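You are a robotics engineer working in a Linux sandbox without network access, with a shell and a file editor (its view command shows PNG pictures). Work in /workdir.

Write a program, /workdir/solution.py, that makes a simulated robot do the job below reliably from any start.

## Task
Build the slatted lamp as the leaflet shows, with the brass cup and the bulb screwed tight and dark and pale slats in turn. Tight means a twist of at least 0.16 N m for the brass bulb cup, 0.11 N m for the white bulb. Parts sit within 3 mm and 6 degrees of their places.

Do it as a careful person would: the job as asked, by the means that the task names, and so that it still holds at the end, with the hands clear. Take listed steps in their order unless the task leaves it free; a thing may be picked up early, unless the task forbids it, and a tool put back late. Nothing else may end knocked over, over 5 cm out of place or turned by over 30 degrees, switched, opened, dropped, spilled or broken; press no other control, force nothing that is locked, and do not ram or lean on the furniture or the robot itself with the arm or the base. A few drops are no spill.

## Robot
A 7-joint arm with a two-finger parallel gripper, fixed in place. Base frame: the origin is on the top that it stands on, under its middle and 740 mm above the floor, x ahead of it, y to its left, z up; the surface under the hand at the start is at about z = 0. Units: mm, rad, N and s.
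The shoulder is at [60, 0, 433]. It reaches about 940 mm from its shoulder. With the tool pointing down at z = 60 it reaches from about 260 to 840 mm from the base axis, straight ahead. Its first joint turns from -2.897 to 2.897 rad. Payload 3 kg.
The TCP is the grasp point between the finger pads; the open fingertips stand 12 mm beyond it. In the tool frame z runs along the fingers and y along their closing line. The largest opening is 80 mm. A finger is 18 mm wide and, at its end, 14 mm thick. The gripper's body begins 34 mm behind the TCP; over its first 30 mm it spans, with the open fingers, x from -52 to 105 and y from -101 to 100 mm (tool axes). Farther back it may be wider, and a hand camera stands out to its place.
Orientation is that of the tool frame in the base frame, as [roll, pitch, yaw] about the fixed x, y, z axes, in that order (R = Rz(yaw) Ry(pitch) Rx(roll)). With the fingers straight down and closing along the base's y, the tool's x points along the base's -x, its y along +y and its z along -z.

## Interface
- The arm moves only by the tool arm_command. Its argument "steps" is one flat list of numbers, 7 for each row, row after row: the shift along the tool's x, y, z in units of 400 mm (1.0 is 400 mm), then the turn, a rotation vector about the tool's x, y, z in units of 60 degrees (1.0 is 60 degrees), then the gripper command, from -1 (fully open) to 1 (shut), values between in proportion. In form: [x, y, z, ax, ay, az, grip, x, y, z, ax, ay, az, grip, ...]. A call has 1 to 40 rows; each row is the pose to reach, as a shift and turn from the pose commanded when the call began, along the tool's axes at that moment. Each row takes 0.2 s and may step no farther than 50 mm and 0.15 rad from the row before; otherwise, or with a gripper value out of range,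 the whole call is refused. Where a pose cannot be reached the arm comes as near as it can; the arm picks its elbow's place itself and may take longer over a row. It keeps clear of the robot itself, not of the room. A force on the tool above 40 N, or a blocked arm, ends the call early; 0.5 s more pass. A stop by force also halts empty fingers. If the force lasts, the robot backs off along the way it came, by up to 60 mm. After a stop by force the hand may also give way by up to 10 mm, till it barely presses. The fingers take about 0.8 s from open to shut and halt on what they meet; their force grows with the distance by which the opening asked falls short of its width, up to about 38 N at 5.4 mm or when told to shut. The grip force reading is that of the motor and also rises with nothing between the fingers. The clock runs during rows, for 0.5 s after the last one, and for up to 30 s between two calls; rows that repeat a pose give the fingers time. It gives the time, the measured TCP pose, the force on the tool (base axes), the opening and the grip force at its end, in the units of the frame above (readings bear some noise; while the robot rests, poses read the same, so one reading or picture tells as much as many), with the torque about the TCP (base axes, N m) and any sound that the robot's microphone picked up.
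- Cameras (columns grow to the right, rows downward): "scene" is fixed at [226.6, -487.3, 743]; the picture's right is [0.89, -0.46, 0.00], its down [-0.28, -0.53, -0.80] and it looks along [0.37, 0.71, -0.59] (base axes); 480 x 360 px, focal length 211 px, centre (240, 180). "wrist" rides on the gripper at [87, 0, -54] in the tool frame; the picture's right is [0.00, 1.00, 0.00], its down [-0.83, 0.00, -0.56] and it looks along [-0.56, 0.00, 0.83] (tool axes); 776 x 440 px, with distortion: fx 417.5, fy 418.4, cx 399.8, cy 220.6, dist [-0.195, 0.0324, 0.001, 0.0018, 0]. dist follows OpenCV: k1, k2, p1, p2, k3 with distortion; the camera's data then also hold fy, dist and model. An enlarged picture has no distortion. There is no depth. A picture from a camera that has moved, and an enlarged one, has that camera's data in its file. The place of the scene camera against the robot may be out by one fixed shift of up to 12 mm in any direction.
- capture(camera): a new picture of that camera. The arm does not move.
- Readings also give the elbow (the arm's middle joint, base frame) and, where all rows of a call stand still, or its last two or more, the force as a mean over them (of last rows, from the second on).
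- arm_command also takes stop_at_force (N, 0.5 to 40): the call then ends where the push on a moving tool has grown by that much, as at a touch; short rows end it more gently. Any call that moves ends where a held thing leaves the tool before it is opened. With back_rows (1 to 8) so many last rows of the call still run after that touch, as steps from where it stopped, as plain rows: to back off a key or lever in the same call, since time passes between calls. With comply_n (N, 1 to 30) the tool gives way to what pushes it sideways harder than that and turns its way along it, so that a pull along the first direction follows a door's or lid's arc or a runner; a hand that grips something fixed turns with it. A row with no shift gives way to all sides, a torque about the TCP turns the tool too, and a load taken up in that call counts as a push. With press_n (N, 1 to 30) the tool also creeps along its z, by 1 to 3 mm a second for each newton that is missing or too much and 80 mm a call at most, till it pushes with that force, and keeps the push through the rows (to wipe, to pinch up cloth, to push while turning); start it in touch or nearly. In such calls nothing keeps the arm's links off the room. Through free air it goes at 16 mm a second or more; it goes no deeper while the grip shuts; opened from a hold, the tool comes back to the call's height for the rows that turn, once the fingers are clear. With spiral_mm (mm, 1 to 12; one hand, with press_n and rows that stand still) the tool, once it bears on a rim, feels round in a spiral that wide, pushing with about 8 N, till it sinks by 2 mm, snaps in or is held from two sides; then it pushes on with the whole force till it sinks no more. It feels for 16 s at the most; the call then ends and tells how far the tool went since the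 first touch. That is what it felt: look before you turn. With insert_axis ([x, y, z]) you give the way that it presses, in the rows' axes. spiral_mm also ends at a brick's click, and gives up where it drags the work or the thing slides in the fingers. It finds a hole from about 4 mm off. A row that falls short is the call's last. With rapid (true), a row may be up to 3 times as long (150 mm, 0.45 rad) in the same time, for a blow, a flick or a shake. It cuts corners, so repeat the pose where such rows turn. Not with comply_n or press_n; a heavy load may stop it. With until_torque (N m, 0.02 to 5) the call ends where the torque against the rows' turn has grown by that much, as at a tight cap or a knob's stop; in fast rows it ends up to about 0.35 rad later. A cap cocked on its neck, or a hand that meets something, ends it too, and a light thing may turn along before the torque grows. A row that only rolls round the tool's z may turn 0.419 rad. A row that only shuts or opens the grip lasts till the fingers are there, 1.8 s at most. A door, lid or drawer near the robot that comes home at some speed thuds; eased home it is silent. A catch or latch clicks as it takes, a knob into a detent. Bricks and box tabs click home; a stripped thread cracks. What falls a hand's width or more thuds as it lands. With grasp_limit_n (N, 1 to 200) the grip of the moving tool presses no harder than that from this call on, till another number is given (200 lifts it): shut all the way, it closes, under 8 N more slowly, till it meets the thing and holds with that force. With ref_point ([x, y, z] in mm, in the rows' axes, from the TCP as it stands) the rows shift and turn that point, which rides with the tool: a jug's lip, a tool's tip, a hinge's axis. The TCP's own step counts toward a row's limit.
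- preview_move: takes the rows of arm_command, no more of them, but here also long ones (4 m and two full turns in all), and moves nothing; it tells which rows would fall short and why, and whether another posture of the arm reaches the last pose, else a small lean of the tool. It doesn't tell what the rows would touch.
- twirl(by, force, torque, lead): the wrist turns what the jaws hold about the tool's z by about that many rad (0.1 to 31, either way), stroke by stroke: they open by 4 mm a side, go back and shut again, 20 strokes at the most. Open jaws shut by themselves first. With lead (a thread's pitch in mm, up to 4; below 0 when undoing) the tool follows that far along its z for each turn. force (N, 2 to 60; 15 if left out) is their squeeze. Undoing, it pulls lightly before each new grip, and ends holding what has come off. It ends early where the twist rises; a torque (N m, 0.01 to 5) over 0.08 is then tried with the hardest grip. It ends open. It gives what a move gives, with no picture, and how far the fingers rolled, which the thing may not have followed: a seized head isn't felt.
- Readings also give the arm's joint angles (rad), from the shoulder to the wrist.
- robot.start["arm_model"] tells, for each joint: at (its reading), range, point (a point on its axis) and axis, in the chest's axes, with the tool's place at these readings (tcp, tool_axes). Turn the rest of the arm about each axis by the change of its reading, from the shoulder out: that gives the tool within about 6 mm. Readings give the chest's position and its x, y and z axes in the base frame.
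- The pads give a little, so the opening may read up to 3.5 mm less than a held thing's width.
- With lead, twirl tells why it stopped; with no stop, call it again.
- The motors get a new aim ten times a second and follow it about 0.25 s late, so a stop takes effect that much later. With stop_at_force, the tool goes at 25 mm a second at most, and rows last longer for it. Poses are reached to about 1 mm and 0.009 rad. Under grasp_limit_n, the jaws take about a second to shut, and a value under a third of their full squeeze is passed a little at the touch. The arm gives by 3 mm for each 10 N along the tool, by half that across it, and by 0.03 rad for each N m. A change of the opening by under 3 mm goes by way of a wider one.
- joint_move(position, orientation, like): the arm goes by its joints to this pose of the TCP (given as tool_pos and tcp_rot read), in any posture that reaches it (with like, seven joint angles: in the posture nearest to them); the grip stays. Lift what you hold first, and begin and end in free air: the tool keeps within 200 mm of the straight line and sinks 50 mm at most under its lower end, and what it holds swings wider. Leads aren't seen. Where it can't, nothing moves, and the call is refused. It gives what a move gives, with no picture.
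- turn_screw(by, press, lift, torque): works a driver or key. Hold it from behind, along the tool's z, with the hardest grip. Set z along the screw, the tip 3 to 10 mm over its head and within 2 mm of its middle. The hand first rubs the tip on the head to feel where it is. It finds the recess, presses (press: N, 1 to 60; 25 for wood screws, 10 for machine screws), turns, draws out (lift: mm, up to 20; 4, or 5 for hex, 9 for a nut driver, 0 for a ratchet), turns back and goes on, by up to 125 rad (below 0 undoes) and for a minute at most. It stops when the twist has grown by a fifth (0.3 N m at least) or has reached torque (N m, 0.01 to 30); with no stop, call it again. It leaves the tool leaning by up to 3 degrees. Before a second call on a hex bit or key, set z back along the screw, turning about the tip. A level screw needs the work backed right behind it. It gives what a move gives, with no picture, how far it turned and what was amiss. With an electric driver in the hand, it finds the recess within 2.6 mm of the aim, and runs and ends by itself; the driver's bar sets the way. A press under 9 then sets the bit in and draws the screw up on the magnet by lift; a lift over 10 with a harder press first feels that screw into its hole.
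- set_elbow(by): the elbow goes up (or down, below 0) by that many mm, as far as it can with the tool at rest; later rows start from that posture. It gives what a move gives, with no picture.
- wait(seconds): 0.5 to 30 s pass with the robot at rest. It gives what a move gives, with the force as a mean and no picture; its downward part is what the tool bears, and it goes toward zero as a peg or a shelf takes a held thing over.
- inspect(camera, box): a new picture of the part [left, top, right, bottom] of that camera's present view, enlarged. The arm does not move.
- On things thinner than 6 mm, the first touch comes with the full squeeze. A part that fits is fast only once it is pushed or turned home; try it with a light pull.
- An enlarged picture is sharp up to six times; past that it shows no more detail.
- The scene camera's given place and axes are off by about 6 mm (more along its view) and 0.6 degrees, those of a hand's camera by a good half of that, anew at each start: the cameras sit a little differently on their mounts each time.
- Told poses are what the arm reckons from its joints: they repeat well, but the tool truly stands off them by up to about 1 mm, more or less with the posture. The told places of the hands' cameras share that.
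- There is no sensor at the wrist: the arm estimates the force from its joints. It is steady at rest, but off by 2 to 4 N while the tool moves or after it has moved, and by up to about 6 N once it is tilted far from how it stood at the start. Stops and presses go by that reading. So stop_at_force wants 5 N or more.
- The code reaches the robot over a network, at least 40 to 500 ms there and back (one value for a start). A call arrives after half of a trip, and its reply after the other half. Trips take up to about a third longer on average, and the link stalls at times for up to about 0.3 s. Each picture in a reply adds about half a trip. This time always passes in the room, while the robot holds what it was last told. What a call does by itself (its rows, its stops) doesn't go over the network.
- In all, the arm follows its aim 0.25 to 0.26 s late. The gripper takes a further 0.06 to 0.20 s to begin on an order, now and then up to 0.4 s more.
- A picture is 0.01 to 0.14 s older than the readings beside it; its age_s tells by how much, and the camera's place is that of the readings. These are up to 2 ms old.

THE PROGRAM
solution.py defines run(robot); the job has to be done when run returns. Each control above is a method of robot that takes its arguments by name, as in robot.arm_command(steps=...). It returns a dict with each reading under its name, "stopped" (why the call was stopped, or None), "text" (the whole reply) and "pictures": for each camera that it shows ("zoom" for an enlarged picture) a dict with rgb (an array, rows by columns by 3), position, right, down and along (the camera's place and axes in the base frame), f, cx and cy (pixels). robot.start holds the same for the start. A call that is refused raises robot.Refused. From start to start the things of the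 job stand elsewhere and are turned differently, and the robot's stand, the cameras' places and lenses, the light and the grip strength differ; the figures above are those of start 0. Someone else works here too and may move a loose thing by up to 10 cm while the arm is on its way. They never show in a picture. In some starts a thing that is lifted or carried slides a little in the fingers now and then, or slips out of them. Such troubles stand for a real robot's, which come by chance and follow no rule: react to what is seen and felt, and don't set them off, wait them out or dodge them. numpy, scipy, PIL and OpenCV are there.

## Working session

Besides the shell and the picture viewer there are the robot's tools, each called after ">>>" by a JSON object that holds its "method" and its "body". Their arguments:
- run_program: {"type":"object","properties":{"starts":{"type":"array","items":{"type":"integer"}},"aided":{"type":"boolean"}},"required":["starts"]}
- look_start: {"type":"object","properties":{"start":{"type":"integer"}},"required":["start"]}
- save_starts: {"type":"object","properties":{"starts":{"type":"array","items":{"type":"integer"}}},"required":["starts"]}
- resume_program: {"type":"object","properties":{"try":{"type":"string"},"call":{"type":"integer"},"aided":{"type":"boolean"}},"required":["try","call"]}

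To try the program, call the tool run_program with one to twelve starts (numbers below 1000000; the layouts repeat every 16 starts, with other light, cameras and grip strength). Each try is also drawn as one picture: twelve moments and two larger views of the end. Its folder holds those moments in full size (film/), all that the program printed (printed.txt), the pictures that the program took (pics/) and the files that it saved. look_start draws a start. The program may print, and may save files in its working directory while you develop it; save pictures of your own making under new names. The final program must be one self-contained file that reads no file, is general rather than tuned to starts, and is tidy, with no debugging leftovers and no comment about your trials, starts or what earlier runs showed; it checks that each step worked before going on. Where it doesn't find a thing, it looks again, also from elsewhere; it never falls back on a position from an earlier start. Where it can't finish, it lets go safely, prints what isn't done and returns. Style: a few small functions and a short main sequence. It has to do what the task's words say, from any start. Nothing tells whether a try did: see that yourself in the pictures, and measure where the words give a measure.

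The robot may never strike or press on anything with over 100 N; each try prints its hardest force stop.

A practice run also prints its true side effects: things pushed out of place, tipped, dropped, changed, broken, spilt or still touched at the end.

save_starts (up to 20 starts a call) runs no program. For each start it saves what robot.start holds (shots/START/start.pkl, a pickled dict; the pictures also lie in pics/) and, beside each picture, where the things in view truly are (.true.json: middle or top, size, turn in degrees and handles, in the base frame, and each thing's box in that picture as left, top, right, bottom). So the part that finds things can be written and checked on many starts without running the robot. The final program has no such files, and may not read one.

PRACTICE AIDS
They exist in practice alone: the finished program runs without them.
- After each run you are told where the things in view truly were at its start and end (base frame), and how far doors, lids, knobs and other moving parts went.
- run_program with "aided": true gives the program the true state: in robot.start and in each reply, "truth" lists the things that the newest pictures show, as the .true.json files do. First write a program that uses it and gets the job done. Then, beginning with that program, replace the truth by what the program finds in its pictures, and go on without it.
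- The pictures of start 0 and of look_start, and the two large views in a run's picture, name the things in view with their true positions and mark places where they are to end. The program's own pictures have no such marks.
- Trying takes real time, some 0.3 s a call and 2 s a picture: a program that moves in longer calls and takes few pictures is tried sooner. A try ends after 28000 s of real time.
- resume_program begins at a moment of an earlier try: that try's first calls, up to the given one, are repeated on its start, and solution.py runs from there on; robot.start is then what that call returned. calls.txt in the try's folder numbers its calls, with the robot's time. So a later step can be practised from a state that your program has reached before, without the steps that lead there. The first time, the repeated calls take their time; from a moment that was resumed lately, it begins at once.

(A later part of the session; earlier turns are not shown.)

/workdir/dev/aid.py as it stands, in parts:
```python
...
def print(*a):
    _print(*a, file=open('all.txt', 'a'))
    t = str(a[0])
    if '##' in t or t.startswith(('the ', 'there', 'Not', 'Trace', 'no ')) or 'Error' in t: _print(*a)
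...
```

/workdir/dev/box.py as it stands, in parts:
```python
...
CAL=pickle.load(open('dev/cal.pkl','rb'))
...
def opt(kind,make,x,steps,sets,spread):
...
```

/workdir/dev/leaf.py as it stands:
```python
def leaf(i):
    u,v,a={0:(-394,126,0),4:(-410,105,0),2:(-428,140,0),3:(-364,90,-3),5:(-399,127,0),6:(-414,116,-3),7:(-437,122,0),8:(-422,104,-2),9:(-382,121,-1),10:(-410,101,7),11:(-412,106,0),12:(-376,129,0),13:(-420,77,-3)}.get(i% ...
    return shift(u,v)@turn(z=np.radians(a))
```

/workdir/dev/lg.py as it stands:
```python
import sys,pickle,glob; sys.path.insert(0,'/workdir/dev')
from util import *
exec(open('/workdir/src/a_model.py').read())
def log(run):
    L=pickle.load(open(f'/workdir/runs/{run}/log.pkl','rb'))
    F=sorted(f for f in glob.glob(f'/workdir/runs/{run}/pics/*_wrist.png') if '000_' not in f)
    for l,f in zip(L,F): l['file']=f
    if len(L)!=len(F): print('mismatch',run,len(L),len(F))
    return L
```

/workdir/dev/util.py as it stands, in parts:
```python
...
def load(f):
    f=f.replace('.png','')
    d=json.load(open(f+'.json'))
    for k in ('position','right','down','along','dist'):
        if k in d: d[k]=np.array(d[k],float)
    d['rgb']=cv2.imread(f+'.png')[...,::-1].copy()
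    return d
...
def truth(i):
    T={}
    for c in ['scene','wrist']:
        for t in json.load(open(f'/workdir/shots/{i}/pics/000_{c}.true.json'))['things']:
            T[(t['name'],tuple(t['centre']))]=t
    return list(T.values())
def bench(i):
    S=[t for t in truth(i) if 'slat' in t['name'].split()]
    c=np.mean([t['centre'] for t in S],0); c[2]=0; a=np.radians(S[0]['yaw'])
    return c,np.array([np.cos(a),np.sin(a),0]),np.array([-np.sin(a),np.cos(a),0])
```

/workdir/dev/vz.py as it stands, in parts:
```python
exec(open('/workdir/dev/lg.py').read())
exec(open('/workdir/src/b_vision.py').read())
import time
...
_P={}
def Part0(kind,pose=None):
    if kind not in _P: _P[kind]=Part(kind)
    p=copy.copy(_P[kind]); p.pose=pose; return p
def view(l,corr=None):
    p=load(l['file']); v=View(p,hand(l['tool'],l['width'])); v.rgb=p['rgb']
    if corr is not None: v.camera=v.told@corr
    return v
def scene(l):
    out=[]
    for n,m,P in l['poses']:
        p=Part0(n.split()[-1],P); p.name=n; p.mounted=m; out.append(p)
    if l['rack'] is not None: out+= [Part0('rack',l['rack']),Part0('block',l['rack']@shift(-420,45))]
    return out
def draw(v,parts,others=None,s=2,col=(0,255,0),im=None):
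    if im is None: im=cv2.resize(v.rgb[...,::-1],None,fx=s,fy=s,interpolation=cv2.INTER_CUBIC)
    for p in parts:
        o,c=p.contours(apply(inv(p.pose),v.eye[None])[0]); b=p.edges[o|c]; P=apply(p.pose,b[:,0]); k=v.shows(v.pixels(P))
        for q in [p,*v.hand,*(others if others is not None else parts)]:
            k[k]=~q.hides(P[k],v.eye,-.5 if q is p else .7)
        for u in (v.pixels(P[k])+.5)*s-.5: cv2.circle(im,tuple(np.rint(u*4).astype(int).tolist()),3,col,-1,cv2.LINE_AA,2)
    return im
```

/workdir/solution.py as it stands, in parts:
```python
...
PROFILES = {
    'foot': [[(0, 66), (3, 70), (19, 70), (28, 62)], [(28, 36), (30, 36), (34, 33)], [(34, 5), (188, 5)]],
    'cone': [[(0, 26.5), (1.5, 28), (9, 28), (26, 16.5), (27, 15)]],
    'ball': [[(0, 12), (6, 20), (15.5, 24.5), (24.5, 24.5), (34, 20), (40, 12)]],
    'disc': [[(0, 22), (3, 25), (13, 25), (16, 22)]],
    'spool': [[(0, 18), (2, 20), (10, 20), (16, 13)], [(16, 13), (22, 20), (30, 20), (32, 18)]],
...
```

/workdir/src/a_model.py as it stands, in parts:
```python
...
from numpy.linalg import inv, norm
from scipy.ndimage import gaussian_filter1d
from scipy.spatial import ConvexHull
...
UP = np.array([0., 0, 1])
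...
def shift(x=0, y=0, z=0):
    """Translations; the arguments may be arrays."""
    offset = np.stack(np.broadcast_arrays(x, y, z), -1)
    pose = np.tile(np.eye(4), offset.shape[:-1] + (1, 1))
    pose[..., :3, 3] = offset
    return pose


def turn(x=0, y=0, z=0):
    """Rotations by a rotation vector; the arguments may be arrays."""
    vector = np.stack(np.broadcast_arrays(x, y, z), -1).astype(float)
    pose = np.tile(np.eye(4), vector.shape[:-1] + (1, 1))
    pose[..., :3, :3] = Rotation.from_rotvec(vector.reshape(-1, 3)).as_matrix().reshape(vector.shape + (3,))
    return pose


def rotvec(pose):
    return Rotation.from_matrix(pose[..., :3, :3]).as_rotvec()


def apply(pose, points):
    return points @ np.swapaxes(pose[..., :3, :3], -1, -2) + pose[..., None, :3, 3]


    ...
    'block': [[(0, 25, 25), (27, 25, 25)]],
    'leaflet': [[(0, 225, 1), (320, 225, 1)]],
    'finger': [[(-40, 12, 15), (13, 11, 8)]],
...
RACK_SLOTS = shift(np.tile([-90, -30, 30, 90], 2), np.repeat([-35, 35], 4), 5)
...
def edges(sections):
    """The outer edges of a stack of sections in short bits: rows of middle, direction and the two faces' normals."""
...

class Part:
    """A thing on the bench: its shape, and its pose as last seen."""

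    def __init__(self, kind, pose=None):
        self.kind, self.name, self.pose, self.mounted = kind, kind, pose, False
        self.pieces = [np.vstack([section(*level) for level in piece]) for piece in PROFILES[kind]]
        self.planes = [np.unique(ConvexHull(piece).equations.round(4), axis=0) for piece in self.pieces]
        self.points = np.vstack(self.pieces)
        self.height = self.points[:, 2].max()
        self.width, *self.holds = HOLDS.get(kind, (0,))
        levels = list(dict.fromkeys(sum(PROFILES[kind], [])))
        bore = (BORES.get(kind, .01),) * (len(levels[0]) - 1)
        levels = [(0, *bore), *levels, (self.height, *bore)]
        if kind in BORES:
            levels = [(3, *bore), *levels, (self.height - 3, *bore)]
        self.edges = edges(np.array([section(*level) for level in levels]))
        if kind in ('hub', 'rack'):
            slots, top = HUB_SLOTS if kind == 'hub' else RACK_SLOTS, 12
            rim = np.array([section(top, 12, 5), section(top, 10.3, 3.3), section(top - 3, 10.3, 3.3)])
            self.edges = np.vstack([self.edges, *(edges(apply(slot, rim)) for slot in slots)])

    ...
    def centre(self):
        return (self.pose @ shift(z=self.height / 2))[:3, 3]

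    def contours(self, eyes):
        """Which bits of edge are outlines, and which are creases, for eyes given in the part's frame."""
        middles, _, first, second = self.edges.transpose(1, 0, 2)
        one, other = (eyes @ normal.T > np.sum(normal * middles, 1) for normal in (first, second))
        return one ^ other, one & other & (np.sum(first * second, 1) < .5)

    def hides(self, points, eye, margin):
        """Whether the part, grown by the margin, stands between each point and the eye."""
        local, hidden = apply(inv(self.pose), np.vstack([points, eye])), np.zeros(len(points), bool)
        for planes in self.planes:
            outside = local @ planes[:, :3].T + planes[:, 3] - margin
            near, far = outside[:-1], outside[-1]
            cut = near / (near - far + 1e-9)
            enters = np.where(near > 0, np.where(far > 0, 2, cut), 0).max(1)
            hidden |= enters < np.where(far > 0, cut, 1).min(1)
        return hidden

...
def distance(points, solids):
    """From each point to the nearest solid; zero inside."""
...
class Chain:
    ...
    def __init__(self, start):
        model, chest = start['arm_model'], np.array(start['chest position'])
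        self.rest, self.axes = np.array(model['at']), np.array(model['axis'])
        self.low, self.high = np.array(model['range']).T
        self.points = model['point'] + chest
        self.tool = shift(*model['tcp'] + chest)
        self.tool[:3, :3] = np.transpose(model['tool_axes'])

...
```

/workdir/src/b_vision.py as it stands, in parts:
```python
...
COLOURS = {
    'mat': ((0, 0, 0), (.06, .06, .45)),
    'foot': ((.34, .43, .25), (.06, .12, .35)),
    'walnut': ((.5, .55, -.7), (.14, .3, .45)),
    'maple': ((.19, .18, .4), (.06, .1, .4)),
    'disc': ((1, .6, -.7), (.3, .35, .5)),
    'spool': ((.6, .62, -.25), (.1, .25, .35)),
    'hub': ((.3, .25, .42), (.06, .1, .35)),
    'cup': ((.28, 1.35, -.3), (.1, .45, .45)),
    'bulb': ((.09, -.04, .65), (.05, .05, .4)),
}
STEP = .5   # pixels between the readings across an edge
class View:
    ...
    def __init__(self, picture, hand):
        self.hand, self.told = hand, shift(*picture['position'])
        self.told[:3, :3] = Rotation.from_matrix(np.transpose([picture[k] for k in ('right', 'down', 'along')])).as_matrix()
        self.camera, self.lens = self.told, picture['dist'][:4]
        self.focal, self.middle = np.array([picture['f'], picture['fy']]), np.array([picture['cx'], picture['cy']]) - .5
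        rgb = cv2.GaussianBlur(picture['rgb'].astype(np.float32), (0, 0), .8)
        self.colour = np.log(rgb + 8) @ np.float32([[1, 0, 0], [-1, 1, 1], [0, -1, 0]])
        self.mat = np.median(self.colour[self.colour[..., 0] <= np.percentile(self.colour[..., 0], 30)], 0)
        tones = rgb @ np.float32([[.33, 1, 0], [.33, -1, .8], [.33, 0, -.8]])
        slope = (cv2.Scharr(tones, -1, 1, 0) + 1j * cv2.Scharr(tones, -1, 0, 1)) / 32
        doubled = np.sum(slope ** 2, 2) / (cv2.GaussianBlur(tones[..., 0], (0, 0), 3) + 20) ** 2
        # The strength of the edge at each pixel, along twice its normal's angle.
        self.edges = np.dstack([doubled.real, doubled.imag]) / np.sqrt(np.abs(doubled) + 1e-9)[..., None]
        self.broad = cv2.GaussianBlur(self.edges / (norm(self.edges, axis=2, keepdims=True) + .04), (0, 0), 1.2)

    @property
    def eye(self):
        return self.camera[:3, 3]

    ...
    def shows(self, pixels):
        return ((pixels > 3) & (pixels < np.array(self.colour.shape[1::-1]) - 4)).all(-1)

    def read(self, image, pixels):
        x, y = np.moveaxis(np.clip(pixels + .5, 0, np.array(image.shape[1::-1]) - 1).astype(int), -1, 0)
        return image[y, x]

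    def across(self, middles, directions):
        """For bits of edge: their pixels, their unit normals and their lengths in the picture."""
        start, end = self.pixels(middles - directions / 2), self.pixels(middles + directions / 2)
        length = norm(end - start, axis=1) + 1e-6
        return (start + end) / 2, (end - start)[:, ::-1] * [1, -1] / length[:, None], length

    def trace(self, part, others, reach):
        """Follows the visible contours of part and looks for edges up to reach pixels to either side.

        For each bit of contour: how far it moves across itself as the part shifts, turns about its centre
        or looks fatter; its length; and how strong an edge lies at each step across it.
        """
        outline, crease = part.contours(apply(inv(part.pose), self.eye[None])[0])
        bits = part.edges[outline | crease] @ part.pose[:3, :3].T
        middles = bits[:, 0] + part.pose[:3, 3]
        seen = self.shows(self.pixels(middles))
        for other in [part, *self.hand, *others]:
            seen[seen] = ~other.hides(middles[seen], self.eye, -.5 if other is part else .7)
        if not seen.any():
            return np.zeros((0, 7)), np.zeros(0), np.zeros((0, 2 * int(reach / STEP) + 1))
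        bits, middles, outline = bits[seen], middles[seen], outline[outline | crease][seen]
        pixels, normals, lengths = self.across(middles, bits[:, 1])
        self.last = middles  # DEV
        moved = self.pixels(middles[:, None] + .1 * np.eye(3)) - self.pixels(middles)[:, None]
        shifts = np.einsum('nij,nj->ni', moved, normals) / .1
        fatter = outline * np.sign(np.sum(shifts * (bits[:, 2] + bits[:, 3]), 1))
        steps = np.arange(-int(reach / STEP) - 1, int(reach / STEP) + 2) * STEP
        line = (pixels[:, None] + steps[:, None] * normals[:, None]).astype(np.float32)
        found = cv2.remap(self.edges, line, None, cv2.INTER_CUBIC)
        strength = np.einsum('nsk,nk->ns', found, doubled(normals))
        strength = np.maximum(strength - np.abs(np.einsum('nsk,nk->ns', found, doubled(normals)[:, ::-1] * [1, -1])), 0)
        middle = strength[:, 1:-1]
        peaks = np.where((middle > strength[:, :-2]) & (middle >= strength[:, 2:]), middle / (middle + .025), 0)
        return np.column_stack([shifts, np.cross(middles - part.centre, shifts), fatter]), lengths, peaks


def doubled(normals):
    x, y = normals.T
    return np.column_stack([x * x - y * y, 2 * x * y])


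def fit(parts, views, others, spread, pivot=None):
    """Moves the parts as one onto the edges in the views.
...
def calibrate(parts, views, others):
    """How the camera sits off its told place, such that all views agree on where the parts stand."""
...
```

View /workdir/dev/s.png

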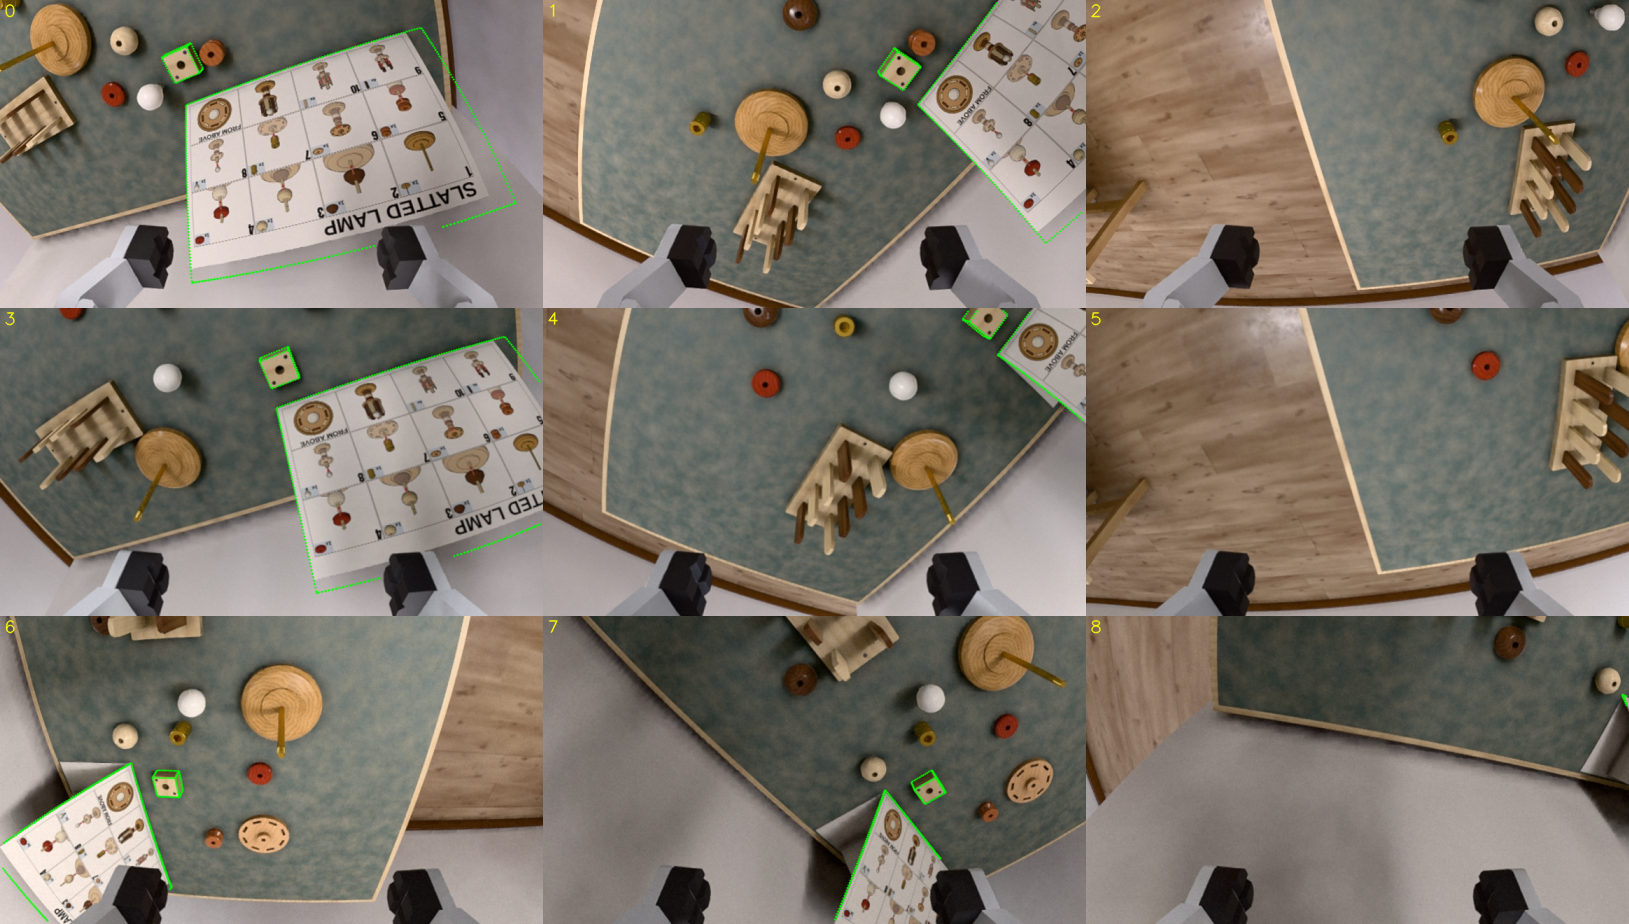

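```bash
cd /workdir && cat > dev/t.py <<'E'
exec(open('/workdir/dev/box.py').read().split("runs=[")[0])
exec(open('/workdir/dev/leaf.py').read())
B=[]
for run in ['028_start172','028_start169','028_start161','028_start165','028_start164']:
  L=log(run); S=scene(L[8]); i=int(run.split('start')[1])
  V=[view(l,CAL[run]) for l in L[:6]]
  p=Part0('leaflet',L[8]['rack']@leaf(i)@shift(-215,0,2)@turn(x=-.5236)); PROFILES['leaflet']=[[(0,215,1),(305,215,1)]]; _P.clear(); p=Part0('leaflet',p.pose)
  fit([p],V,S,[15,15,.1,.001,.001,.05]); B.append((V,S,[p.pose,None]))
opt('leaflet',lambda x:[[(0,x[0],1),(x[1],x[0],1)]],[215,305],[2,3],B,[5,5,1,.003,.003,.02])
E
python3 dev/t.py
```

```text
leaflet [217. 302.] 0.628
leaflet [221. 302.] 0.631
leaflet [221.  300.5] 0.648
leaflet [220.  300.5] 0.65
```

```bash
cd /workdir && sed -i "s/'leaflet': \[\[(0, 225, 1), (320, 225, 1)\]\]/'leaflet': [[(0, 220, 1), (300, 220, 1)]]/" src/a_model.py && cat > dev/t.py <<'E'
exec(open('/workdir/dev/vz.py').read())
for i in range(16):
    c,u,v=bench(i); R=shift(*c)@turn(z=np.arctan2(u[1],u[0])); o=inv(R)[:3,3]
    import pickle; st=pickle.load(open(f'shots/{i}/start.pkl','rb')); tp=np.array(st['tool_pos'])
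    P=np.array([t['centre'] for t in truth(i)]); az=np.arctan2(P[:,1],P[:,0]-60); r=np.hypot(P[:,1],P[:,0]-60)
    print(i,'robot uv',o[:2].round(),'wall normal az',np.round(np.arctan2(v[1],v[0]),2),'start az',np.round(np.arctan2(tp[1],tp[0]-60),2),'parts az',az.min().round(2),az.max().round(2),'r',r.min().round(),r.max().round(),len(P))
E
python3 dev/t.py
```

```text
0 robot uv [ 320. -240.] wall normal az -0.79 start az 0.6 parts az -0.11 0.78 r 249.0 824.0 16
1 robot uv [ 220. -240.] wall normal az 0.0 start az 1.48 parts az 0.54 1.6 r 195.0 810.0 16
2 robot uv [ 220. -290.] wall normal az -1.57 start az -0.47 parts az -1.36 -0.22 r 264.0 685.0 16
3 robot uv [ 120. -290.] wall normal az -0.79 start az 0.81 parts az -0.84 0.8 r 213.0 750.0 16
4 robot uv [-680. -390.] wall normal az 1.57 start az 1.39 parts az 0.4 1.52 r 232.0 827.0 16
5 robot uv [ 170. -340.] wall normal az -1.57 start az -0.81 parts az -1.52 -0.22 r 306.0 843.0 16
6 robot uv [ 320. -240.] wall normal az -0.79 start az 1.18 parts az -0.11 0.91 r 249.0 782.0 16
7 robot uv [ 220. -340.] wall normal az -1.57 start az -0.5 parts az -1.39 -0.25 r 288.0 720.0 16
8 robot uv [ 270. -240.] wall normal az -1.57 start az -0.76 parts az -1.16 0.07 r 238.0 800.0 16
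9 robot uv [-630. -340.] wall normal az 1.57 start az 1.46 parts az 0.2 1.8 r 118.0 759.0 16
10 robot uv [ 170. -240.] wall normal az 0.0 start az 1.78 parts az 0.36 1.61 r 166.0 824.0 16
11 robot uv [ 170. -390.] wall normal az -0.79 start az 0.62 parts az -0.69 0.66 r 313.0 803.0 16
12 robot uv [-780. -290.] wall normal az 1.57 start az 0.75 parts az 0.11 0.95 r 193.0 873.0 16
13 robot uv [ 170. -290.] wall normal az -1.57 start az -1.09 parts az -1.51 -0.05 r 256.0 673.0 16
14 robot uv [ 220. -290.] wall normal az -1.57 start az -0.36 parts az -1.36 -0.2 r 252.0 768.0 16
15 robot uv [ 220. -290.] wall normal az -1.57 start az -0.53 parts az -1.36 -0.05 r 264.0 831.0 16
```

```bash
cd /workdir && python3 - <<'E'
s=open('src/b_vision.py').read()
s=s.replace("""        self.broad = cv2.GaussianBlur(self.edges / (norm(self.edges, axis=2, keepdims=True) + .04), (0, 0), 1.2)
""","""        self.broad = cv2.GaussianBlur(self.edges / (norm(self.edges, axis=2, keepdims=True) + .04), (0, 0), 1.8)
        self.shades = {}

    def shade(self, name):
        \"\"\"How much each pixel looks like that colour, from 0 to 1.\"\"\"
        if name not in self.shades:
            own, mat = (np.exp(-np.sum(((self.colour - self.mat - mean) / spread) ** 2, 2) / 2)
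                        for mean, spread in np.float32([COLOURS[name], COLOURS['mat']]))
            self.shades[name] = own / (own + mat + .03)
        return self.shades[name]
""")
s=s.replace("""    def read(self, image, pixels):""","""    def sees(self, points, others=()):
        seen = self.shows(self.pixels(points))
        for other in [*self.hand, *others]:
            seen[seen] = ~other.hides(points[seen], self.eye, .7)
        return seen

    def read(self, image, pixels):""")
s=s.replace("""        seen = self.shows(self.pixels(middles))
        for other in [part, *self.hand, *others]:
            seen[seen] = ~other.hides(middles[seen], self.eye, -.5 if other is part else .7)
""","""        seen = self.sees(middles, others) & ~part.hides(middles, self.eye, -.5)
""")
s=s.replace("""    'bulb': ((.09, -.04, .65), (.05, .05, .4)),
""","""    'white': ((.09, -.04, .65), (.05, .05, .4)),
""").replace("'foot': ((.34","'oak': ((.34").replace("'disc': ((1,","'red': ((1,").replace("'spool': ((.6","'cherry': ((.6").replace("'hub': ((.3,","'birch': ((.3,").replace("'cup': ((.28","'brass': ((.28")
s+='''

# ---------------------------------------------------------------- searching

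def evidence(part, poses, views):
    """How well the views bear out each pose: by edges along its contours with its colour just inside."""
    lengths = norm(part.edges[:, 1], axis=1)
    bits = part.edges[np.random.default_rng(0).choice(len(lengths), 500, p=lengths / lengths.sum())[:len(lengths)]]
    total, count = np.zeros(len(poses)), np.zeros(len(poses))
    centres = apply(poses, part.middle[None])[:, 0]
    for view in views:
        shown = np.flatnonzero(view.sees(centres))
        which, bit = np.nonzero(np.logical_or(*contours(bits, apply(inv(poses[shown]), view.eye[None])[:, 0])))
        which = shown[which]
        middles, directions = (bits[bit, :2] @ poses[which, :3, :3].transpose(0, 2, 1)).transpose(1, 0, 2)
        middles = middles + poses[which, :3, 3]
        pixels, normals, _ = view.across(middles, directions)
        edge = np.maximum(np.sum(view.read(view.broad, pixels) * doubled(normals), 1), 0)
        colour = view.read(view.shade(part.colour), view.pixels(.8 * middles + .2 * centres[which]))
        inside, size = view.shows(pixels), np.bincount(which, minlength=len(poses)) + 1e-6
        total += np.bincount(which, inside * (edge + .05) * (colour + .1), len(poses)) / size
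        count += np.bincount(which, inside, len(poses)) / size
    return total / (count + 1)


def blobs(part, views, height, bench):
    """The places at that height where the views show a patch of the part's colour and size, best first."""
    x, y = np.meshgrid(*[np.arange(-950, 950, 5.)] * 2)
    grid = np.dstack([x, y, np.full(x.shape, height)])
    total, count = np.zeros(x.shape), np.zeros(x.shape)
    for view in views:
        pixels = view.pixels(grid)
        total += view.shows(pixels) * view.read(view.shade(part.colour), pixels)
        count += view.shows(pixels)
    share, size = total / (count + .3), np.abs(part.points[:, 1]).max() / 5
    contrast = (gaussian_filter(share, size / 2) - gaussian_filter(share, size * 1.5)) * bench(grid)
    peaks = (contrast == maximum_filter(contrast, int(size) + 3)) & (contrast > .05)
    return grid[peaks][np.argsort(-contrast[peaks])]


def search(part, seeds, views, others, spread):
    """Sets part to the pose near one of the seeds that fits the views best; returns how well that is."""
    dice, middle = np.random.default_rng(0), shift(*part.middle)
    solids = [solid for other in others if other is not part for solid in other.solids()]
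    for size in (1, .5, 0):
        seeds = seeds[distance(apply(seeds, part.middle[None])[:, 0], solids) > 2]
        if not len(seeds):
            return 0
        scores = np.concatenate([evidence(part, some, views) for some in np.array_split(seeds, len(seeds) // 2000 + 1)])
        seeds = seeds[np.argsort(-scores)]
        if size:
            best = np.repeat(seeds[:50], 20, 0)
            moves, centres = dice.normal(0, size, (len(best), 6)) * spread, (best @ middle)[:, :3, 3].T
            seeds = np.concatenate([seeds[:50], shift(*centres + moves.T[:3]) @ turn(*moves.T[3:]) @ shift(*-centres) @ best])
    found = []
    while len(seeds) and len(found) < 3:
        part.pose = seeds[0]
        fit([part], views, others, spread)
        match = fit([part], views, others, np.multiply(spread, .5))[0]
        found.append((match * evidence(part, part.pose[None], views)[0], match, part.pose))
        seeds = seeds[norm(apply(seeds - seeds[0], np.outer([0, 2], part.middle)), axis=2).max(1) > 8]
    search.last = found  # DEV
    _, match, part.pose = max(found, key=lambda entry: entry[0])
    return match
'''
open('src/b_vision.py','w').write(s)
s=open('src/a_model.py').read()
s=s.replace("from scipy.ndimage import gaussian_filter1d","from scipy.ndimage import gaussian_filter, gaussian_filter1d, maximum_filter")
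a=s.index("    def contours(self, eyes):"); b=s.index("    def hides(")
s=s[:a]+s[b:]
s=s.replace("class Part:",'''def contours(bits, eyes):
    """Which bits of edge are outlines, and which are creases, for eyes given in the same frame."""
    middles, _, first, second = bits.transpose(1, 0, 2)
    one, other = (eyes @ normal.T > np.sum(normal * middles, 1) for normal in (first, second))
    return one ^ other, one & other & (np.sum(first * second, 1) < .5)


class Part:''')
s=s.replace("""    def __init__(self, kind, pose=None):
        self.kind, self.name, self.pose, self.mounted = kind, kind, pose, False
""","""    def __init__(self, name, pose=None):
        self.name, self.pose, self.mounted = name, pose, False
        self.colour, self.kind = name.split()
        kind = self.kind
""")
s=s.replace("""        self.height = self.points[:, 2].max()
""","""        self.height = self.points[:, 2].max()
        self.middle = UP * {'foot': 20, 'hub': 8, 'bulb': 52}.get(kind, self.height / 2)
""").replace("return (self.pose @ shift(z=self.height / 2))[:3, 3]","return apply(self.pose, self.middle)[0]")
open('src/a_model.py','w').write(s)
s=open('src/b_vision.py').read()
s=s.replace("part.contours(apply","contours(part.edges, apply")
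open('src/b_vision.py','w').write(s)
s=open('dev/vz.py').read()
s=s.replace("p.contours(apply","contours(p.edges,apply").replace("if kind not in _P: _P[kind]=Part(kind)","if kind not in _P: _P[kind]=Part(NAMES.get(kind,kind))")
s=s.replace("_P={}","_P={}\nNAMES={n.split()[1]:n for n in 'oak foot,walnut cone,maple ball,red disc,cherry spool,birch hub,brass cup,white bulb,maple slat,maple rack,maple block,white leaflet,black finger'.split(',')}")
s=s.replace("p=Part0(n.split()[-1],P); p.name=n;","p=Part0(n,P);")
open('dev/vz.py','w').write(s)
E
cat > dev/t.py <<'E'
exec(open('/workdir/dev/vz.py').read())
def reach(g): return (np.hypot(g[...,0],g[...,1])<950)
for run in [r for r in sorted(os.listdir('runs')) if r.startswith(('027','028','029'))][int(sys.argv[1])::2]:
    L=log(run); V=[view(l) for l in L[:6]]; S=scene(L[6]); t0=time.time(); out=[]
    rack=Part0('rack'); b=blobs(rack,V,17,reach)[:4]
    x,y,a=np.meshgrid([-8,0,8],[-8,0,8],np.arange(36)*np.pi/36)
    seeds=(shift(b[:,0],b[:,1])[:,None]@shift(x.ravel(),y.ravel())@turn(z=a.ravel())).reshape(-1,4,4)
    m=search(rack,seeds,V,[],[6,6,0,0,0,.05]); out.append(f'rack {m:.2f} {norm(rack.pose[:2,3]-S[-2].pose[:2,3]):.0f}')
    if inv(rack.pose)[1,3]>0: rack.pose=rack.pose@turn(z=np.pi)
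    def bench(g):
        u=apply(inv(rack.pose),g); return (u[...,0]>-885)&(u[...,0]<320)&(u[...,1]>-500)&(u[...,1]<325)
    O=[rack,Part0('block',rack.pose@shift(-420,45))]+[Part0('slat',rack.pose@s) for s in RACK_SLOTS]
    for k in ('foot','hub','bulb','cup','disc','spool','cone','ball'):
        p=Part0(k); b=blobs(p,V,p.middle[2],bench)[:8]; T=[q for q in S if q.kind==k][0]
        rank=np.argmin(norm(b-T.centre,axis=1)) if len(b) else -1
        x,y,a=np.meshgrid([-6,0,6],[-6,0,6],np.arange(6 if k=='hub' else 1)*np.pi/24)
        seeds=(shift(b[:,0],b[:,1])[:,None]@shift(x.ravel(),y.ravel())@turn(z=a.ravel())).reshape(-1,4,4)
        m=search(p,seeds,V,O,[4,4,0,0,0,.05*(k=='hub')]); e=norm(p.centre-T.centre) if m else -1
        out.append(f'{k} #{rank} {m:.2f} {e:.0f}'+('!!!' if e>9 or e<0 else ''))
        if m>.5: O.append(p)
    print(run[4:],round(time.time()-t0),' | '.join(out),flush=True)
E
export OMP_NUM_THREADS=1 OPENBLAS_NUM_THREADS=1; (python3 dev/t.py 0 > /tmp/a.txt 2>&1 & python3 dev/t.py 1 > /tmp/b.txt 2>&1; wait); cat /tmp/a.txt /tmp/b.txt
```

```text
start2 12 rack 0.40 3 | foot #0 0.50 5 | hub #0 0.58 6 | bulb #0 0.55 6 | cup #0 0.52 3 | disc #0 0.48 3 | spool #0 0.45 4 | cone #0 0.55 4 | ball #0 0.50 4
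start161 11 rack 0.37 47 | foot #0 0.50 8 | hub #0 0.58 16!!! | bulb #0 0.48 5 | cup #0 0.52 5 | disc #0 0.58 11!!! | spool #1 0.52 12!!! | cone #0 0.56 4 | ball #0 0.52 9!!!
start164 11 rack 0.38 31 | foot #0 0.58 9 | hub #0 0.70 7 | bulb #0 0.56 9 | cup #0 0.52 7 | disc #0 0.68 8 | spool #0 0.61 8 | cone #0 0.60 7 | ball #0 0.59 7
start166 11 rack 0.34 21 | foot #0 0.60 3 | hub #0 0.61 4 | bulb #0 0.42 378!!! | cup #0 0.52 5 | disc #1 0.77 4 | spool #1 0.49 6 | cone #0 0.57 2 | ball #0 0.47 4
start168 10 rack 0.63 2 | foot #1 0.88 1 | hub #0 0.84 3 | bulb #0 0.86 2 | cup #0 0.82 4 | disc #1 0.93 4 | spool #0 0.73 2 | cone #0 0.93 3 | ball #0 0.94 2
start170 11 rack 0.34 88 | foot #0 0.68 6 | hub #0 0.67 4 | bulb #0 0.48 4 | cup #0 0.50 7 | disc #0 0.53 7 | spool #0 0.47 4 | cone #1 0.71 4 | ball #0 0.52 5
start172 15 rack 0.44 29 | foot #0 0.70 2 | hub #0 0.92 2 | bulb #0 0.87 3 | cup #0 0.79 4 | disc #1 0.92 3 | spool #0 0.85 2 | cone #0 0.95 2 | ball #0 0.83 3
start174 14 rack 0.58 2 | foot #0 0.74 1 | hub #0 0.70 2 | bulb #0 0.87 2 | cup #0 0.81 2 | disc #0 0.88 2 | spool #0 0.71 3 | cone #0 0.83 2 | ball #4 0.87 3
start182 15 rack 0.60 6 | foot #0 0.70 7 | hub #0 0.77 11!!! | bulb #0 0.72 11!!! | cup #0 0.70 9 | disc #0 0.79 11!!! | spool #0 0.67 8 | cone #0 0.71 7 | ball #0 0.69 9
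start160 10 rack 0.55 661 | foot #0 0.72 5 | hub #0 0.85 9 | bulb #0 0.72 7 | cup #1 0.22 209!!! | disc #0 0.85 7 | spool #0 0.25 346!!! | cone #6 0.34 532!!! | ball #0 0.38 702!!!
start163 13 rack 0.40 62 | foot #0 0.59 4 | hub #0 0.56 10!!! | bulb #0 0.46 4 | cup #0 0.46 2 | disc #2 0.61 6 | spool #0 0.50 4 | cone #0 0.51 4 | ball #0 0.50 4
start165 11 rack 0.58 3 | foot #0 0.69 3 | hub #0 0.75 5 | bulb #0 0.67 5 | cup #0 0.76 3 | disc #0 0.89 3 | spool #1 0.71 4 | cone #0 0.78 4 | ball #0 0.91 4
start167 10 rack 0.66 2 | foot #0 0.69 2 | hub #0 0.85 3 | bulb #0 0.76 3 | cup #0 0.85 3 | disc #0 0.79 3 | spool #0 0.78 2 | cone #6 0.86 2 | ball #0 0.98 2
start169 10 rack 0.39 28 | foot #0 0.71 4 | hub #0 0.87 1 | bulb #0 0.87 2 | cup #0 0.90 2 | disc #0 0.87 3 | spool #0 0.81 0 | cone #0 0.89 2 | ball #0 0.99 2
start171 10 rack 0.58 8 | foot #0 0.69 6 | hub #0 0.81 8 | bulb #0 0.61 9!!! | cup #0 0.80 11!!! | disc #2 0.68 319!!! | spool #0 0.63 8 | cone #0 0.38 283!!! | ball #1 0.96 9
start173 13 rack 0.56 6 | foot #0 0.62 6 | hub #0 0.67 6 | bulb #0 0.60 7 | cup #0 0.68 5 | disc #0 0.63 6 | spool #0 0.63 6 | cone #0 0.72 6 | ball #0 0.76 5
start175 13 rack 0.52 6 | foot #0 0.60 5 | hub #0 0.62 8 | bulb #0 0.51 5 | cup #0 0.54 6 | disc #0 0.78 7 | spool #0 0.50 6 | cone #0 0.61 4 | ball #0 0.54 5
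```

```bash
cd /workdir && python3 - <<'E'
s=open('src/b_vision.py').read()
a=s.index("def blobs("); b=s.index("def search(")
s=s[:a]+'''def blobs(part, views, height):
    """The places at that height where the views show a patch of the part's colour and size, best first."""
    x, y = np.meshgrid(*[np.arange(-950, 950, 5.)] * 2)
    grid, size = np.dstack([x, y, np.full(x.shape, height)]), np.abs(part.points[:, 1]).max() / 5
    own, mat, count = np.zeros((3, *x.shape))
    for view in views:
        pixels = view.pixels(grid)
        shown = view.shows(pixels)
        own += shown * view.read(view.shade(part.colour), pixels)
        mat += shown * view.read(view.shade('mat'), pixels)
        count += shown
    own, mat = own / (count + .3), gaussian_filter(mat / (count + .3), size + 12)
    contrast = (gaussian_filter(own, size / 2) - gaussian_filter(own, size * 1.5)) * mat
    peaks = (contrast == maximum_filter(contrast, int(size) + 3)) & (contrast > .005)
    return grid[peaks][np.argsort(-contrast[peaks])]


'''+s[b:]
open('src/b_vision.py','w').write(s)
E
cat > dev/t.py <<'E'
exec(open('/workdir/dev/vz.py').read())
CAL=pickle.load(open('dev/cal.pkl','rb'))
for run in [r for r in sorted(os.listdir('runs')) if r.startswith(('027','028','029'))][int(sys.argv[1])::2]:
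    L=log(run); V=[view(l) for l in L[:6]]; S=scene(L[6]); t0=time.time(); out=[]; P=[]
    for k in ('foot','bulb','cup','disc','spool','cone','ball'):
        p=Part0(k); b=blobs(p,V,p.middle[2])[0]; p.pose=shift(*b[:2]); P.append(p); T=[q for q in S if q.kind==k][0]
        out.append(f'{norm(p.centre-T.centre):.0f}')
    c=calibrate(P,V,[]); d=inv(c)@CAL[run]; out=[' '.join(out),f'cal {norm(d[:3,3]):.1f} {np.degrees(norm(rotvec(d))):.2f} n{calibrate.last[1]}']
    for v in V: v.camera=v.told@c
    rack=Part0('rack'); b=blobs(rack,V,17)[:4]
    x,y,a=np.meshgrid(np.arange(-24,25,8),np.arange(-24,25,8),np.arange(36)*np.pi/36)
    seeds=(shift(b[:,0],b[:,1])[:,None]@shift(x.ravel(),y.ravel())@turn(z=a.ravel())).reshape(-1,4,4)
    m=search(rack,seeds,V,[],[6,6,0,0,0,.05]); out.append(f'rack {norm(b-S[-2].centre,axis=1).round()} {m:.2f} {norm(rack.pose[:2,3]-S[-2].pose[:2,3]):.0f}')
    if inv(rack.pose)[1,3]>0: rack.pose=rack.pose@turn(z=np.pi)
    O=[rack,Part0('block',rack.pose@shift(-420,45))]+[Part0('slat',rack.pose@s) for s in RACK_SLOTS]
    for k in ('foot','hub','bulb','cup','disc','spool','cone','ball'):
        p=Part0(k); b=blobs(p,V,p.middle[2])[:8]; T=[q for q in S if q.kind==k][0]
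        rank=np.argmin(norm(b-T.centre,axis=1)) if len(b) else -1
        x,y,a=np.meshgrid([-6,0,6],[-6,0,6],np.arange(6 if k=='hub' else 1)*np.pi/24)
        seeds=(shift(b[:,0],b[:,1])[:,None]@shift(x.ravel(),y.ravel())@turn(z=a.ravel())).reshape(-1,4,4)
        m=search(p,seeds,V,O,[4,4,0,0,0,.05*(k=='hub')]); e=norm(p.centre-T.centre) if m else -1
        out.append(f'{k[:2]}#{rank} {m:.2f} {e:.0f}'+('!!!' if e>5 or e<0 else ''))
        if m>.5: O.append(p)
    print(run[9:],round(time.time()-t0),'|'.join(out),flush=True)
E
cat > dev/par.sh <<'E'
export OMP_NUM_THREADS=1 OPENBLAS_NUM_THREADS=1; f=$1; shift; (python3 $f 0 "$@" > /tmp/a.txt 2>&1 & python3 $f 1 "$@" > /tmp/b.txt 2>&1; wait); cat /tmp/a.txt /tmp/b.txt
E
bash dev/par.sh dev/t.py
```

```text
2 24 6 3 10 4 4 7 6|cal 2.2 0.07 n40|rack [540.  26.  66. 427.] 0.69 1|fo#0 0.88 2|hu#0 0.90 2|bu#0 0.94 1|cu#0 0.96 1|di#0 0.95 3|sp#0 0.82 2|co#0 0.98 2|ba#0 0.98 2
161 23 6 11 4 8 22 4 7|cal 2.1 0.13 n32|rack [593.  83. 427.  72.] 0.46 50|fo#0 0.86 1|hu#0 0.88 2|bu#0 0.91 2|cu#0 0.96 2|di#0 0.97 2|sp#0 0.81 2|co#0 0.95 2|ba#0 0.98 2
164 22 8 11 2 4 9 250 7|cal 0.7 0.10 n28|rack [ 71. 422. 590.  94.] 0.42 29|fo#0 0.81 3|hu#0 0.94 2|bu#0 0.80 2|cu#0 0.86 1|di#0 0.95 2|sp#0 0.85 2|co#1 0.94 2|ba#0 0.97 1
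166 17 5 9 8 474 225 6 3|cal 1.3 0.16 n28|rack [ 77. 488.  56. 300.] 0.45 24|fo#0 0.87 1|hu#0 0.92 1|bu#0 0.86 2|cu#0 0.99 1|di#1 0.97 2|sp#1 0.80 2|co#0 0.95 1|ba#0 0.97 1
168 20 486 4 6 225 7 9 2|cal 1.5 0.11 n30|rack [625. 427.  22. 280.] 0.68 0|fo#1 0.89 0|hu#0 0.88 1|bu#0 0.87 0|cu#0 0.93 0|di#1 0.98 1|sp#0 0.77 1|co#0 0.94 1|ba#0 0.99 0
170 18 12 6 9 5 5 237 2|cal 0.7 0.07 n31|rack [656.  88. 422. 288.] 0.42 48|fo#0 0.89 0|hu#0 0.90 1|bu#0 0.83 1|cu#0 0.97 0|di#0 0.94 0|sp#0 0.84 0|co#1 0.97 0|ba#0 0.99 0
172 18 18 1 7 226 3 4 4|cal 2.4 0.17 n33|rack [573.  66. 422.  69.] 0.48 14|fo#0 0.83 1|hu#0 0.98 1|bu#0 0.89 1|cu#0 0.95 1|di#2 0.99 2|sp#0 0.87 1|co#0 0.98 1|ba#0 0.98 1
174 17 9 7 6 4 5 305 71|cal 1.0 0.14 n24|rack [606. 432.  37.  92.] 0.72 1|fo#0 0.86 1|hu#0 0.93 2|bu#0 0.92 2|cu#0 0.96 1|di#0 0.98 2|sp#0 0.86 1|co#1 1.00 2|ba#1 0.95 3
182 18 9 5 16 14 9 3 9|cal 1.2 0.12 n33|rack [ 18. 489. 427. 300.] 0.72 0|fo#0 0.87 0|hu#0 0.89 1|bu#0 0.84 1|cu#0 0.95 1|di#0 0.97 1|sp#0 0.80 0|co#0 0.95 0|ba#0 0.96 1
160 20 19 12 326 205 9 246 1|cal 0.9 0.04 n21|rack [ 77. 573. 234.  69.] 0.49 20|fo#0 0.91 1|hu#0 0.84 1|bu#0 0.78 1|cu#1 0.90 0|di#2 0.97 0|sp#0 0.81 1|co#1 0.93 0|ba#0 0.98 0
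163 18 16 5 10 220 7 8 13|cal 1.2 0.09 n34|rack [666.  88. 360. 557.] 0.47 57|fo#0 0.91 2|hu#0 0.92 2|bu#0 1.00 1|cu#0 0.95 2|di#2 0.94 1|sp#0 0.86 2|co#0 0.98 1|ba#0 0.97 2
165 20 4 9 3 2 3 6 3|cal 0.9 0.07 n36|rack [ 24. 655. 496. 427.] 0.68 1|fo#0 0.84 0|hu#0 0.87 1|bu#0 0.85 0|cu#0 0.90 0|di#0 0.93 1|sp#0 0.79 1|co#0 0.92 0|ba#0 0.98 1
167 18 15 8 2 4 8 225 3|cal 1.9 0.09 n29|rack [560.  30. 427. 347.] 0.69 1|fo#0 0.86 2|hu#0 0.93 1|bu#0 0.86 2|cu#0 0.95 1|di#0 0.96 1|sp#0 0.88 1|co#6 0.88 2|ba#0 0.98 1
169 16 6 4 4 3 222 5 130|cal 1.7 0.09 n25|rack [ 62. 422. 816. 513.] 0.68 1|fo#0 0.85 2|hu#1 0.89 1|bu#0 0.93 1|cu#0 0.92 1|di#0 0.90 2|sp#1 0.84 1|co#0 0.99 1|ba#1 0.99 1
171 16 15 3 31 212 10 16 17|cal 0.9 0.05 n20|rack [ 71.  76. 533. 423.] 0.43 51|fo#0 0.85 1|hu#0 0.90 2|bu#0 0.85 2|cu#0 0.85 2|di#1 0.97 2|sp#0 0.86 2|co#0 0.99 2|ba#0 1.00 2
173 18 375 9 4 180 6 236 8|cal 2.5 0.09 n22|rack [520. 428.  37.  95.] 0.72 2|fo#1 0.87 3|hu#0 0.92 3|bu#0 0.83 4|cu#0 0.96 2|di#1 0.98 3|sp#0 0.87 3|co#1 0.95 4|ba#0 0.99 4
175 15 422 12 4 267 7 109 5|cal 0.6 0.06 n20|rack [636. 427.  33. 262.] 0.70 2|fo#1 0.83 1|hu#0 0.89 3|bu#0 0.85 2|cu#0 0.95 1|di#0 0.99 3|sp#0 0.77 2|co#1 0.96 1|ba#0 0.98 1
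```

```bash
cd /workdir && cat > dev/t.py <<'E'
exec(open('/workdir/dev/vz.py').read())
CAL=pickle.load(open('dev/cal.pkl','rb'))
COLOURS['wooden']=((.27,.35,0),(.14,.25,.6))
for run in [r for r in sorted(os.listdir('runs')) if r.startswith(('027','028','029'))][int(sys.argv[1])::2]:
    L=log(run); V=[view(l,CAL[run]) for l in L[:6]]; S=scene(L[6]); t0=time.time(); out=[]; P=[]
    rack=Part0('wooden rack'); b=blobs(rack,V,17)[:4]
    x,y,a=np.meshgrid(np.arange(-40,41,10),np.arange(-40,41,10),np.arange(36)*np.pi/36)
    seeds=(shift(b[:,0],b[:,1])[:,None]@shift(x.ravel(),y.ravel())@turn(z=a.ravel())).reshape(-1,4,4)
    m=search(rack,seeds,V,[],[6,6,0,0,0,.05]); out.append(f'rack {norm(b-S[-2].centre,axis=1).round()} {m:.2f} {norm(rack.pose[:2,3]-S[-2].pose[:2,3]):.0f} {np.round([f[0] for f in search.last],3)}')
    if inv(rack.pose)[1,3]>0: rack.pose=rack.pose@turn(z=np.pi)
    G=[rack]+[Part0('slat',rack.pose@s) for s in RACK_SLOTS]
    m=fit(G,V,G,[2,2,0,0,0,.01])[0]; out.append(f'{m:.2f}')
    leaf=Part0('leaflet'); x,y,a=(g.ravel() for g in np.meshgrid(np.arange(-760,200,12),np.arange(-60,220,10),np.arange(-.2,.21,.05)))
    m=search(leaf,rack.pose@shift(x,y,2)@turn(z=a)@turn(x=-np.pi/6),V,G,[8,8,0,0,0,.03]); q=inv(rack.pose)@leaf.pose
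    out.append(f'leaf {m:.2f} {q[:2,3].round()} {np.degrees(np.arctan2(q[1,0],q[0,0])):.0f} {np.round([f[0] for f in search.last],3)}')
    print(run[9:],round(time.time()-t0),'|'.join(out),flush=True)
E
bash dev/par.sh dev/t.py; cat dev/leaf.py
```

```text
2 24 rack [525. 287.  71.  61.] 0.67 0 [0.25 0.12 0.12]|0.81|leaf 0.85 [-634.  129.] -0 [0.21 0.21 0.21]
161 28 rack [582. 298.  81. 418.] 0.41 23 [0.1  0.1  0.09]|0.39|leaf 0.89 [-569.  126.] -0 [0.14 0.14 0.14]
164 32 rack [260. 595.  76. 506.] 0.43 20 [0.12 0.11 0.1 ]|0.48|leaf 0.67 [-676.  109.] -1 [0.08 0.08 0.1 ]
166 28 rack [299. 485.  74.  73.] 0.68 0 [0.25 0.14 0.25]|0.83|leaf 0.91 [-634.  120.] -3 [0.08 0.08 0.08]
168 18 rack [611. 195. 422.  71.] 0.52 50 [0.12 0.13 0.12]|0.39|leaf 0.67 [-772.  113.] -3 [0.06 0.   0.  ]
170 22 rack [651. 283.  83. 418.] 0.45 17 [0.1  0.11 0.1 ]|0.36|leaf 0.40 [-687.  146.] 8 [0.05 0.04 0.  ]
172 35 rack [578. 253.  56. 428.] 0.68 2 [0.25 0.25 0.25]|0.82|leaf 0.82 [-600.  126.] -0 [0.21 0.2  0.21]
174 18 rack [602. 277. 432.  33.] 0.73 1 [0.22 0.22 0.22]|0.87|leaf 0.84 [-650.   80.] -2 [0.19 0.19 0.19]
182 22 rack [305. 478.  49.  56.] 0.72 0 [0.26 0.26 0.14]|0.82|leaf 0.88 [-636.  121.] -2 [0.13 0.13 0.14]
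160 26 rack [226. 560.  75.  73.] 0.70 2 [0.26 0.14 0.14]|0.82|leaf 0.95 [-607.  122.] -0 [0.23 0.23 0.23]
163 26 rack [665. 359.  87. 434.] 0.47 26 [0.12 0.12 0.12]|0.42|leaf 0.31 [-473.  100.] -2 [0.04 0.04 0.04]
165 25 rack [650. 273.  16. 499.] 0.68 1 [0.24 0.24 0.24]|0.80|leaf 0.81 [-610.  122.] 0 [0.15 0.15 0.15]
167 18 rack [560. 287.  23. 340.] 0.69 1 [0.22 0.22 0.22]|0.86|leaf 0.45 [-720.  195.] 1 [0.   0.01 0.05]
169 22 rack [192.  62. 473. 632.] 0.69 0 [0.22 0.23 0.22]|0.83|leaf 0.82 [-606.  123.] -1 [0.18 0.18 0.18]
171 24 rack [373. 526.  75.  69.] 0.67 1 [0.26 0.26 0.26]|0.83|leaf 0.86 [-626.   99.] 0 [0.23 0.23 0.23]
173 24 rack [515. 210. 422. 506.] 0.31 145 [0.06 0.05 0.04]|0.29|leaf 0.44 [-562.  100.] -3 [0.   0.04 0.03]
175 24 rack [626. 217. 422. 519.] 0.27 150 [0.05 0.05 0.04]|0.22|leaf 0.51 [-440.  248.] -11 [0.05 0.05 0.05]
def leaf(i):
    u,v,a={0:(-394,126,0),4:(-410,105,0),2:(-428,140,0),3:(-364,90,-3),5:(-399,127,0),6:(-414,116,-3),7:(-437,122,0),8:(-422,104,-2),9:(-382,121,-1),10:(-410,101,7),11:(-412,106,0),12:(-376,129,0),13:(-420,77,-3)}.get(i%16,(-380,95,0))
    return shift(u,v)@turn(z=np.radians(a))
```

```bash
cd /workdir && python3 - <<'E'
s=open('src/b_vision.py').read()
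s=s.replace("shown = np.flatnonzero(view.sees(centres))","shown = np.flatnonzero(view.shows(view.pixels(apply(poses, bits[:8, 0]))).any(1))")
s=s.replace("    'white': (","    'wooden': ((.27, .35, 0), (.14, .25, .6)),\n    'white': (")
open('src/b_vision.py','w').write(s)
E
sed -i 's/blobs(rack,V,17)\[:4\]/blobs(rack,V,55)[:4]/; s/np.arange(-760,200,12),np.arange(-60,220,10)/np.arange(-700,-500,8),np.arange(0,220,8)/; s/np.arange(-.2,.21,.05)/np.arange(-.2,.21,.033)/' dev/t.py; bash dev/par.sh dev/t.py
```

```text
2 36 rack [500. 287.  76.  65.] 0.67 0 [0.25 0.25 0.25]|0.81|leaf 0.85 [-634.  129.] -0 [0.22 0.22 0.22]
161 27 rack [545. 288.  85. 389.] 0.41 23 [0.1  0.1  0.09]|0.39|leaf 0.89 [-569.  126.] -0 [0.22 0.22 0.22]
164 28 rack [276. 592.  63. 115.] 0.66 1 [0.23 0.23 0.23]|0.80|leaf 0.67 [-646.  103.] -0 [0.16 0.16 0.14]
166 28 rack [283. 445.  78.  72.] 0.68 0 [0.26 0.26 0.14]|0.83|leaf 0.91 [-634.  120.] -3 [0.14 0.14 0.14]
168 33 rack [578. 198.  76.  72.] 0.69 0 [0.24 0.24 0.24]|0.82|leaf 0.92 [-640.  109.] -2 [0.24 0.24 0.24]
170 31 rack [608. 276.  90. 395.] 0.42 24 [0.1  0.09 0.09]|0.40|leaf 0.89 [-596.   70.] 8 [0.22 0.22 0.22]
172 31 rack [275. 573.  52. 115.] 0.68 2 [0.23 0.23 0.23]|0.82|leaf 0.82 [-600.  126.] -0 [0.22 0.2  0.22]
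174 21 rack [569. 277. 408.  66.] 0.73 1 [0.23 0.23 0.23]|0.87|leaf 0.84 [-650.   81.] -3 [0.22 0.22 0.22]
182 18 rack [299. 446.  63. 913.] 0.71 0 [0.26 0.26 0.26]|0.82|leaf 0.88 [-636.  120.] -2 [0.19 0.19 0.19]
160 25 rack [216. 521.  84.  69.] 0.70 2 [0.26 0.26 0.14]|0.82|leaf 0.95 [-607.  122.] -0 [0.22 0.22 0.22]
163 33 rack [628. 352.  94. 412.] 0.46 26 [0.12 0.12 0.11]|0.42|leaf 0.77 [-544.   99.] -2 [0.2 0.2 0.2]
165 33 rack [612. 275.  56.  72.] 0.68 1 [0.25 0.25 0.25]|0.80|leaf 0.81 [-610.  122.] 0 [0.18 0.18 0.18]
167 21 rack [533. 279.  55. 493.] 0.69 1 [0.23 0.22 0.23]|0.86|leaf 0.90 [-647.  107.] 1 [0.2 0.2 0.2]
169 30 rack [ 62. 198. 463. 614.] 0.69 0 [0.24 0.24 0.24]|0.83|leaf 0.83 [-606.  123.] -1 [0.21 0.21 0.21]
171 25 rack [354.  76. 493.  76.] 0.67 1 [0.26 0.12 0.26]|0.83|leaf 0.86 [-626.   99.] 0 [0.23 0.23 0.23]
173 29 rack [500. 205. 403. 478.] 0.32 145 [0.06 0.04 0.05]|0.29|leaf 0.83 [-489.   94.] -3 [0.23 0.23 0.23]
175 25 rack [596. 215.  54. 484.] 0.70 1 [0.23 0.23 0.23]|0.83|leaf 0.93 [-639.  119.] -4 [0.25 0.25 0.25]
```

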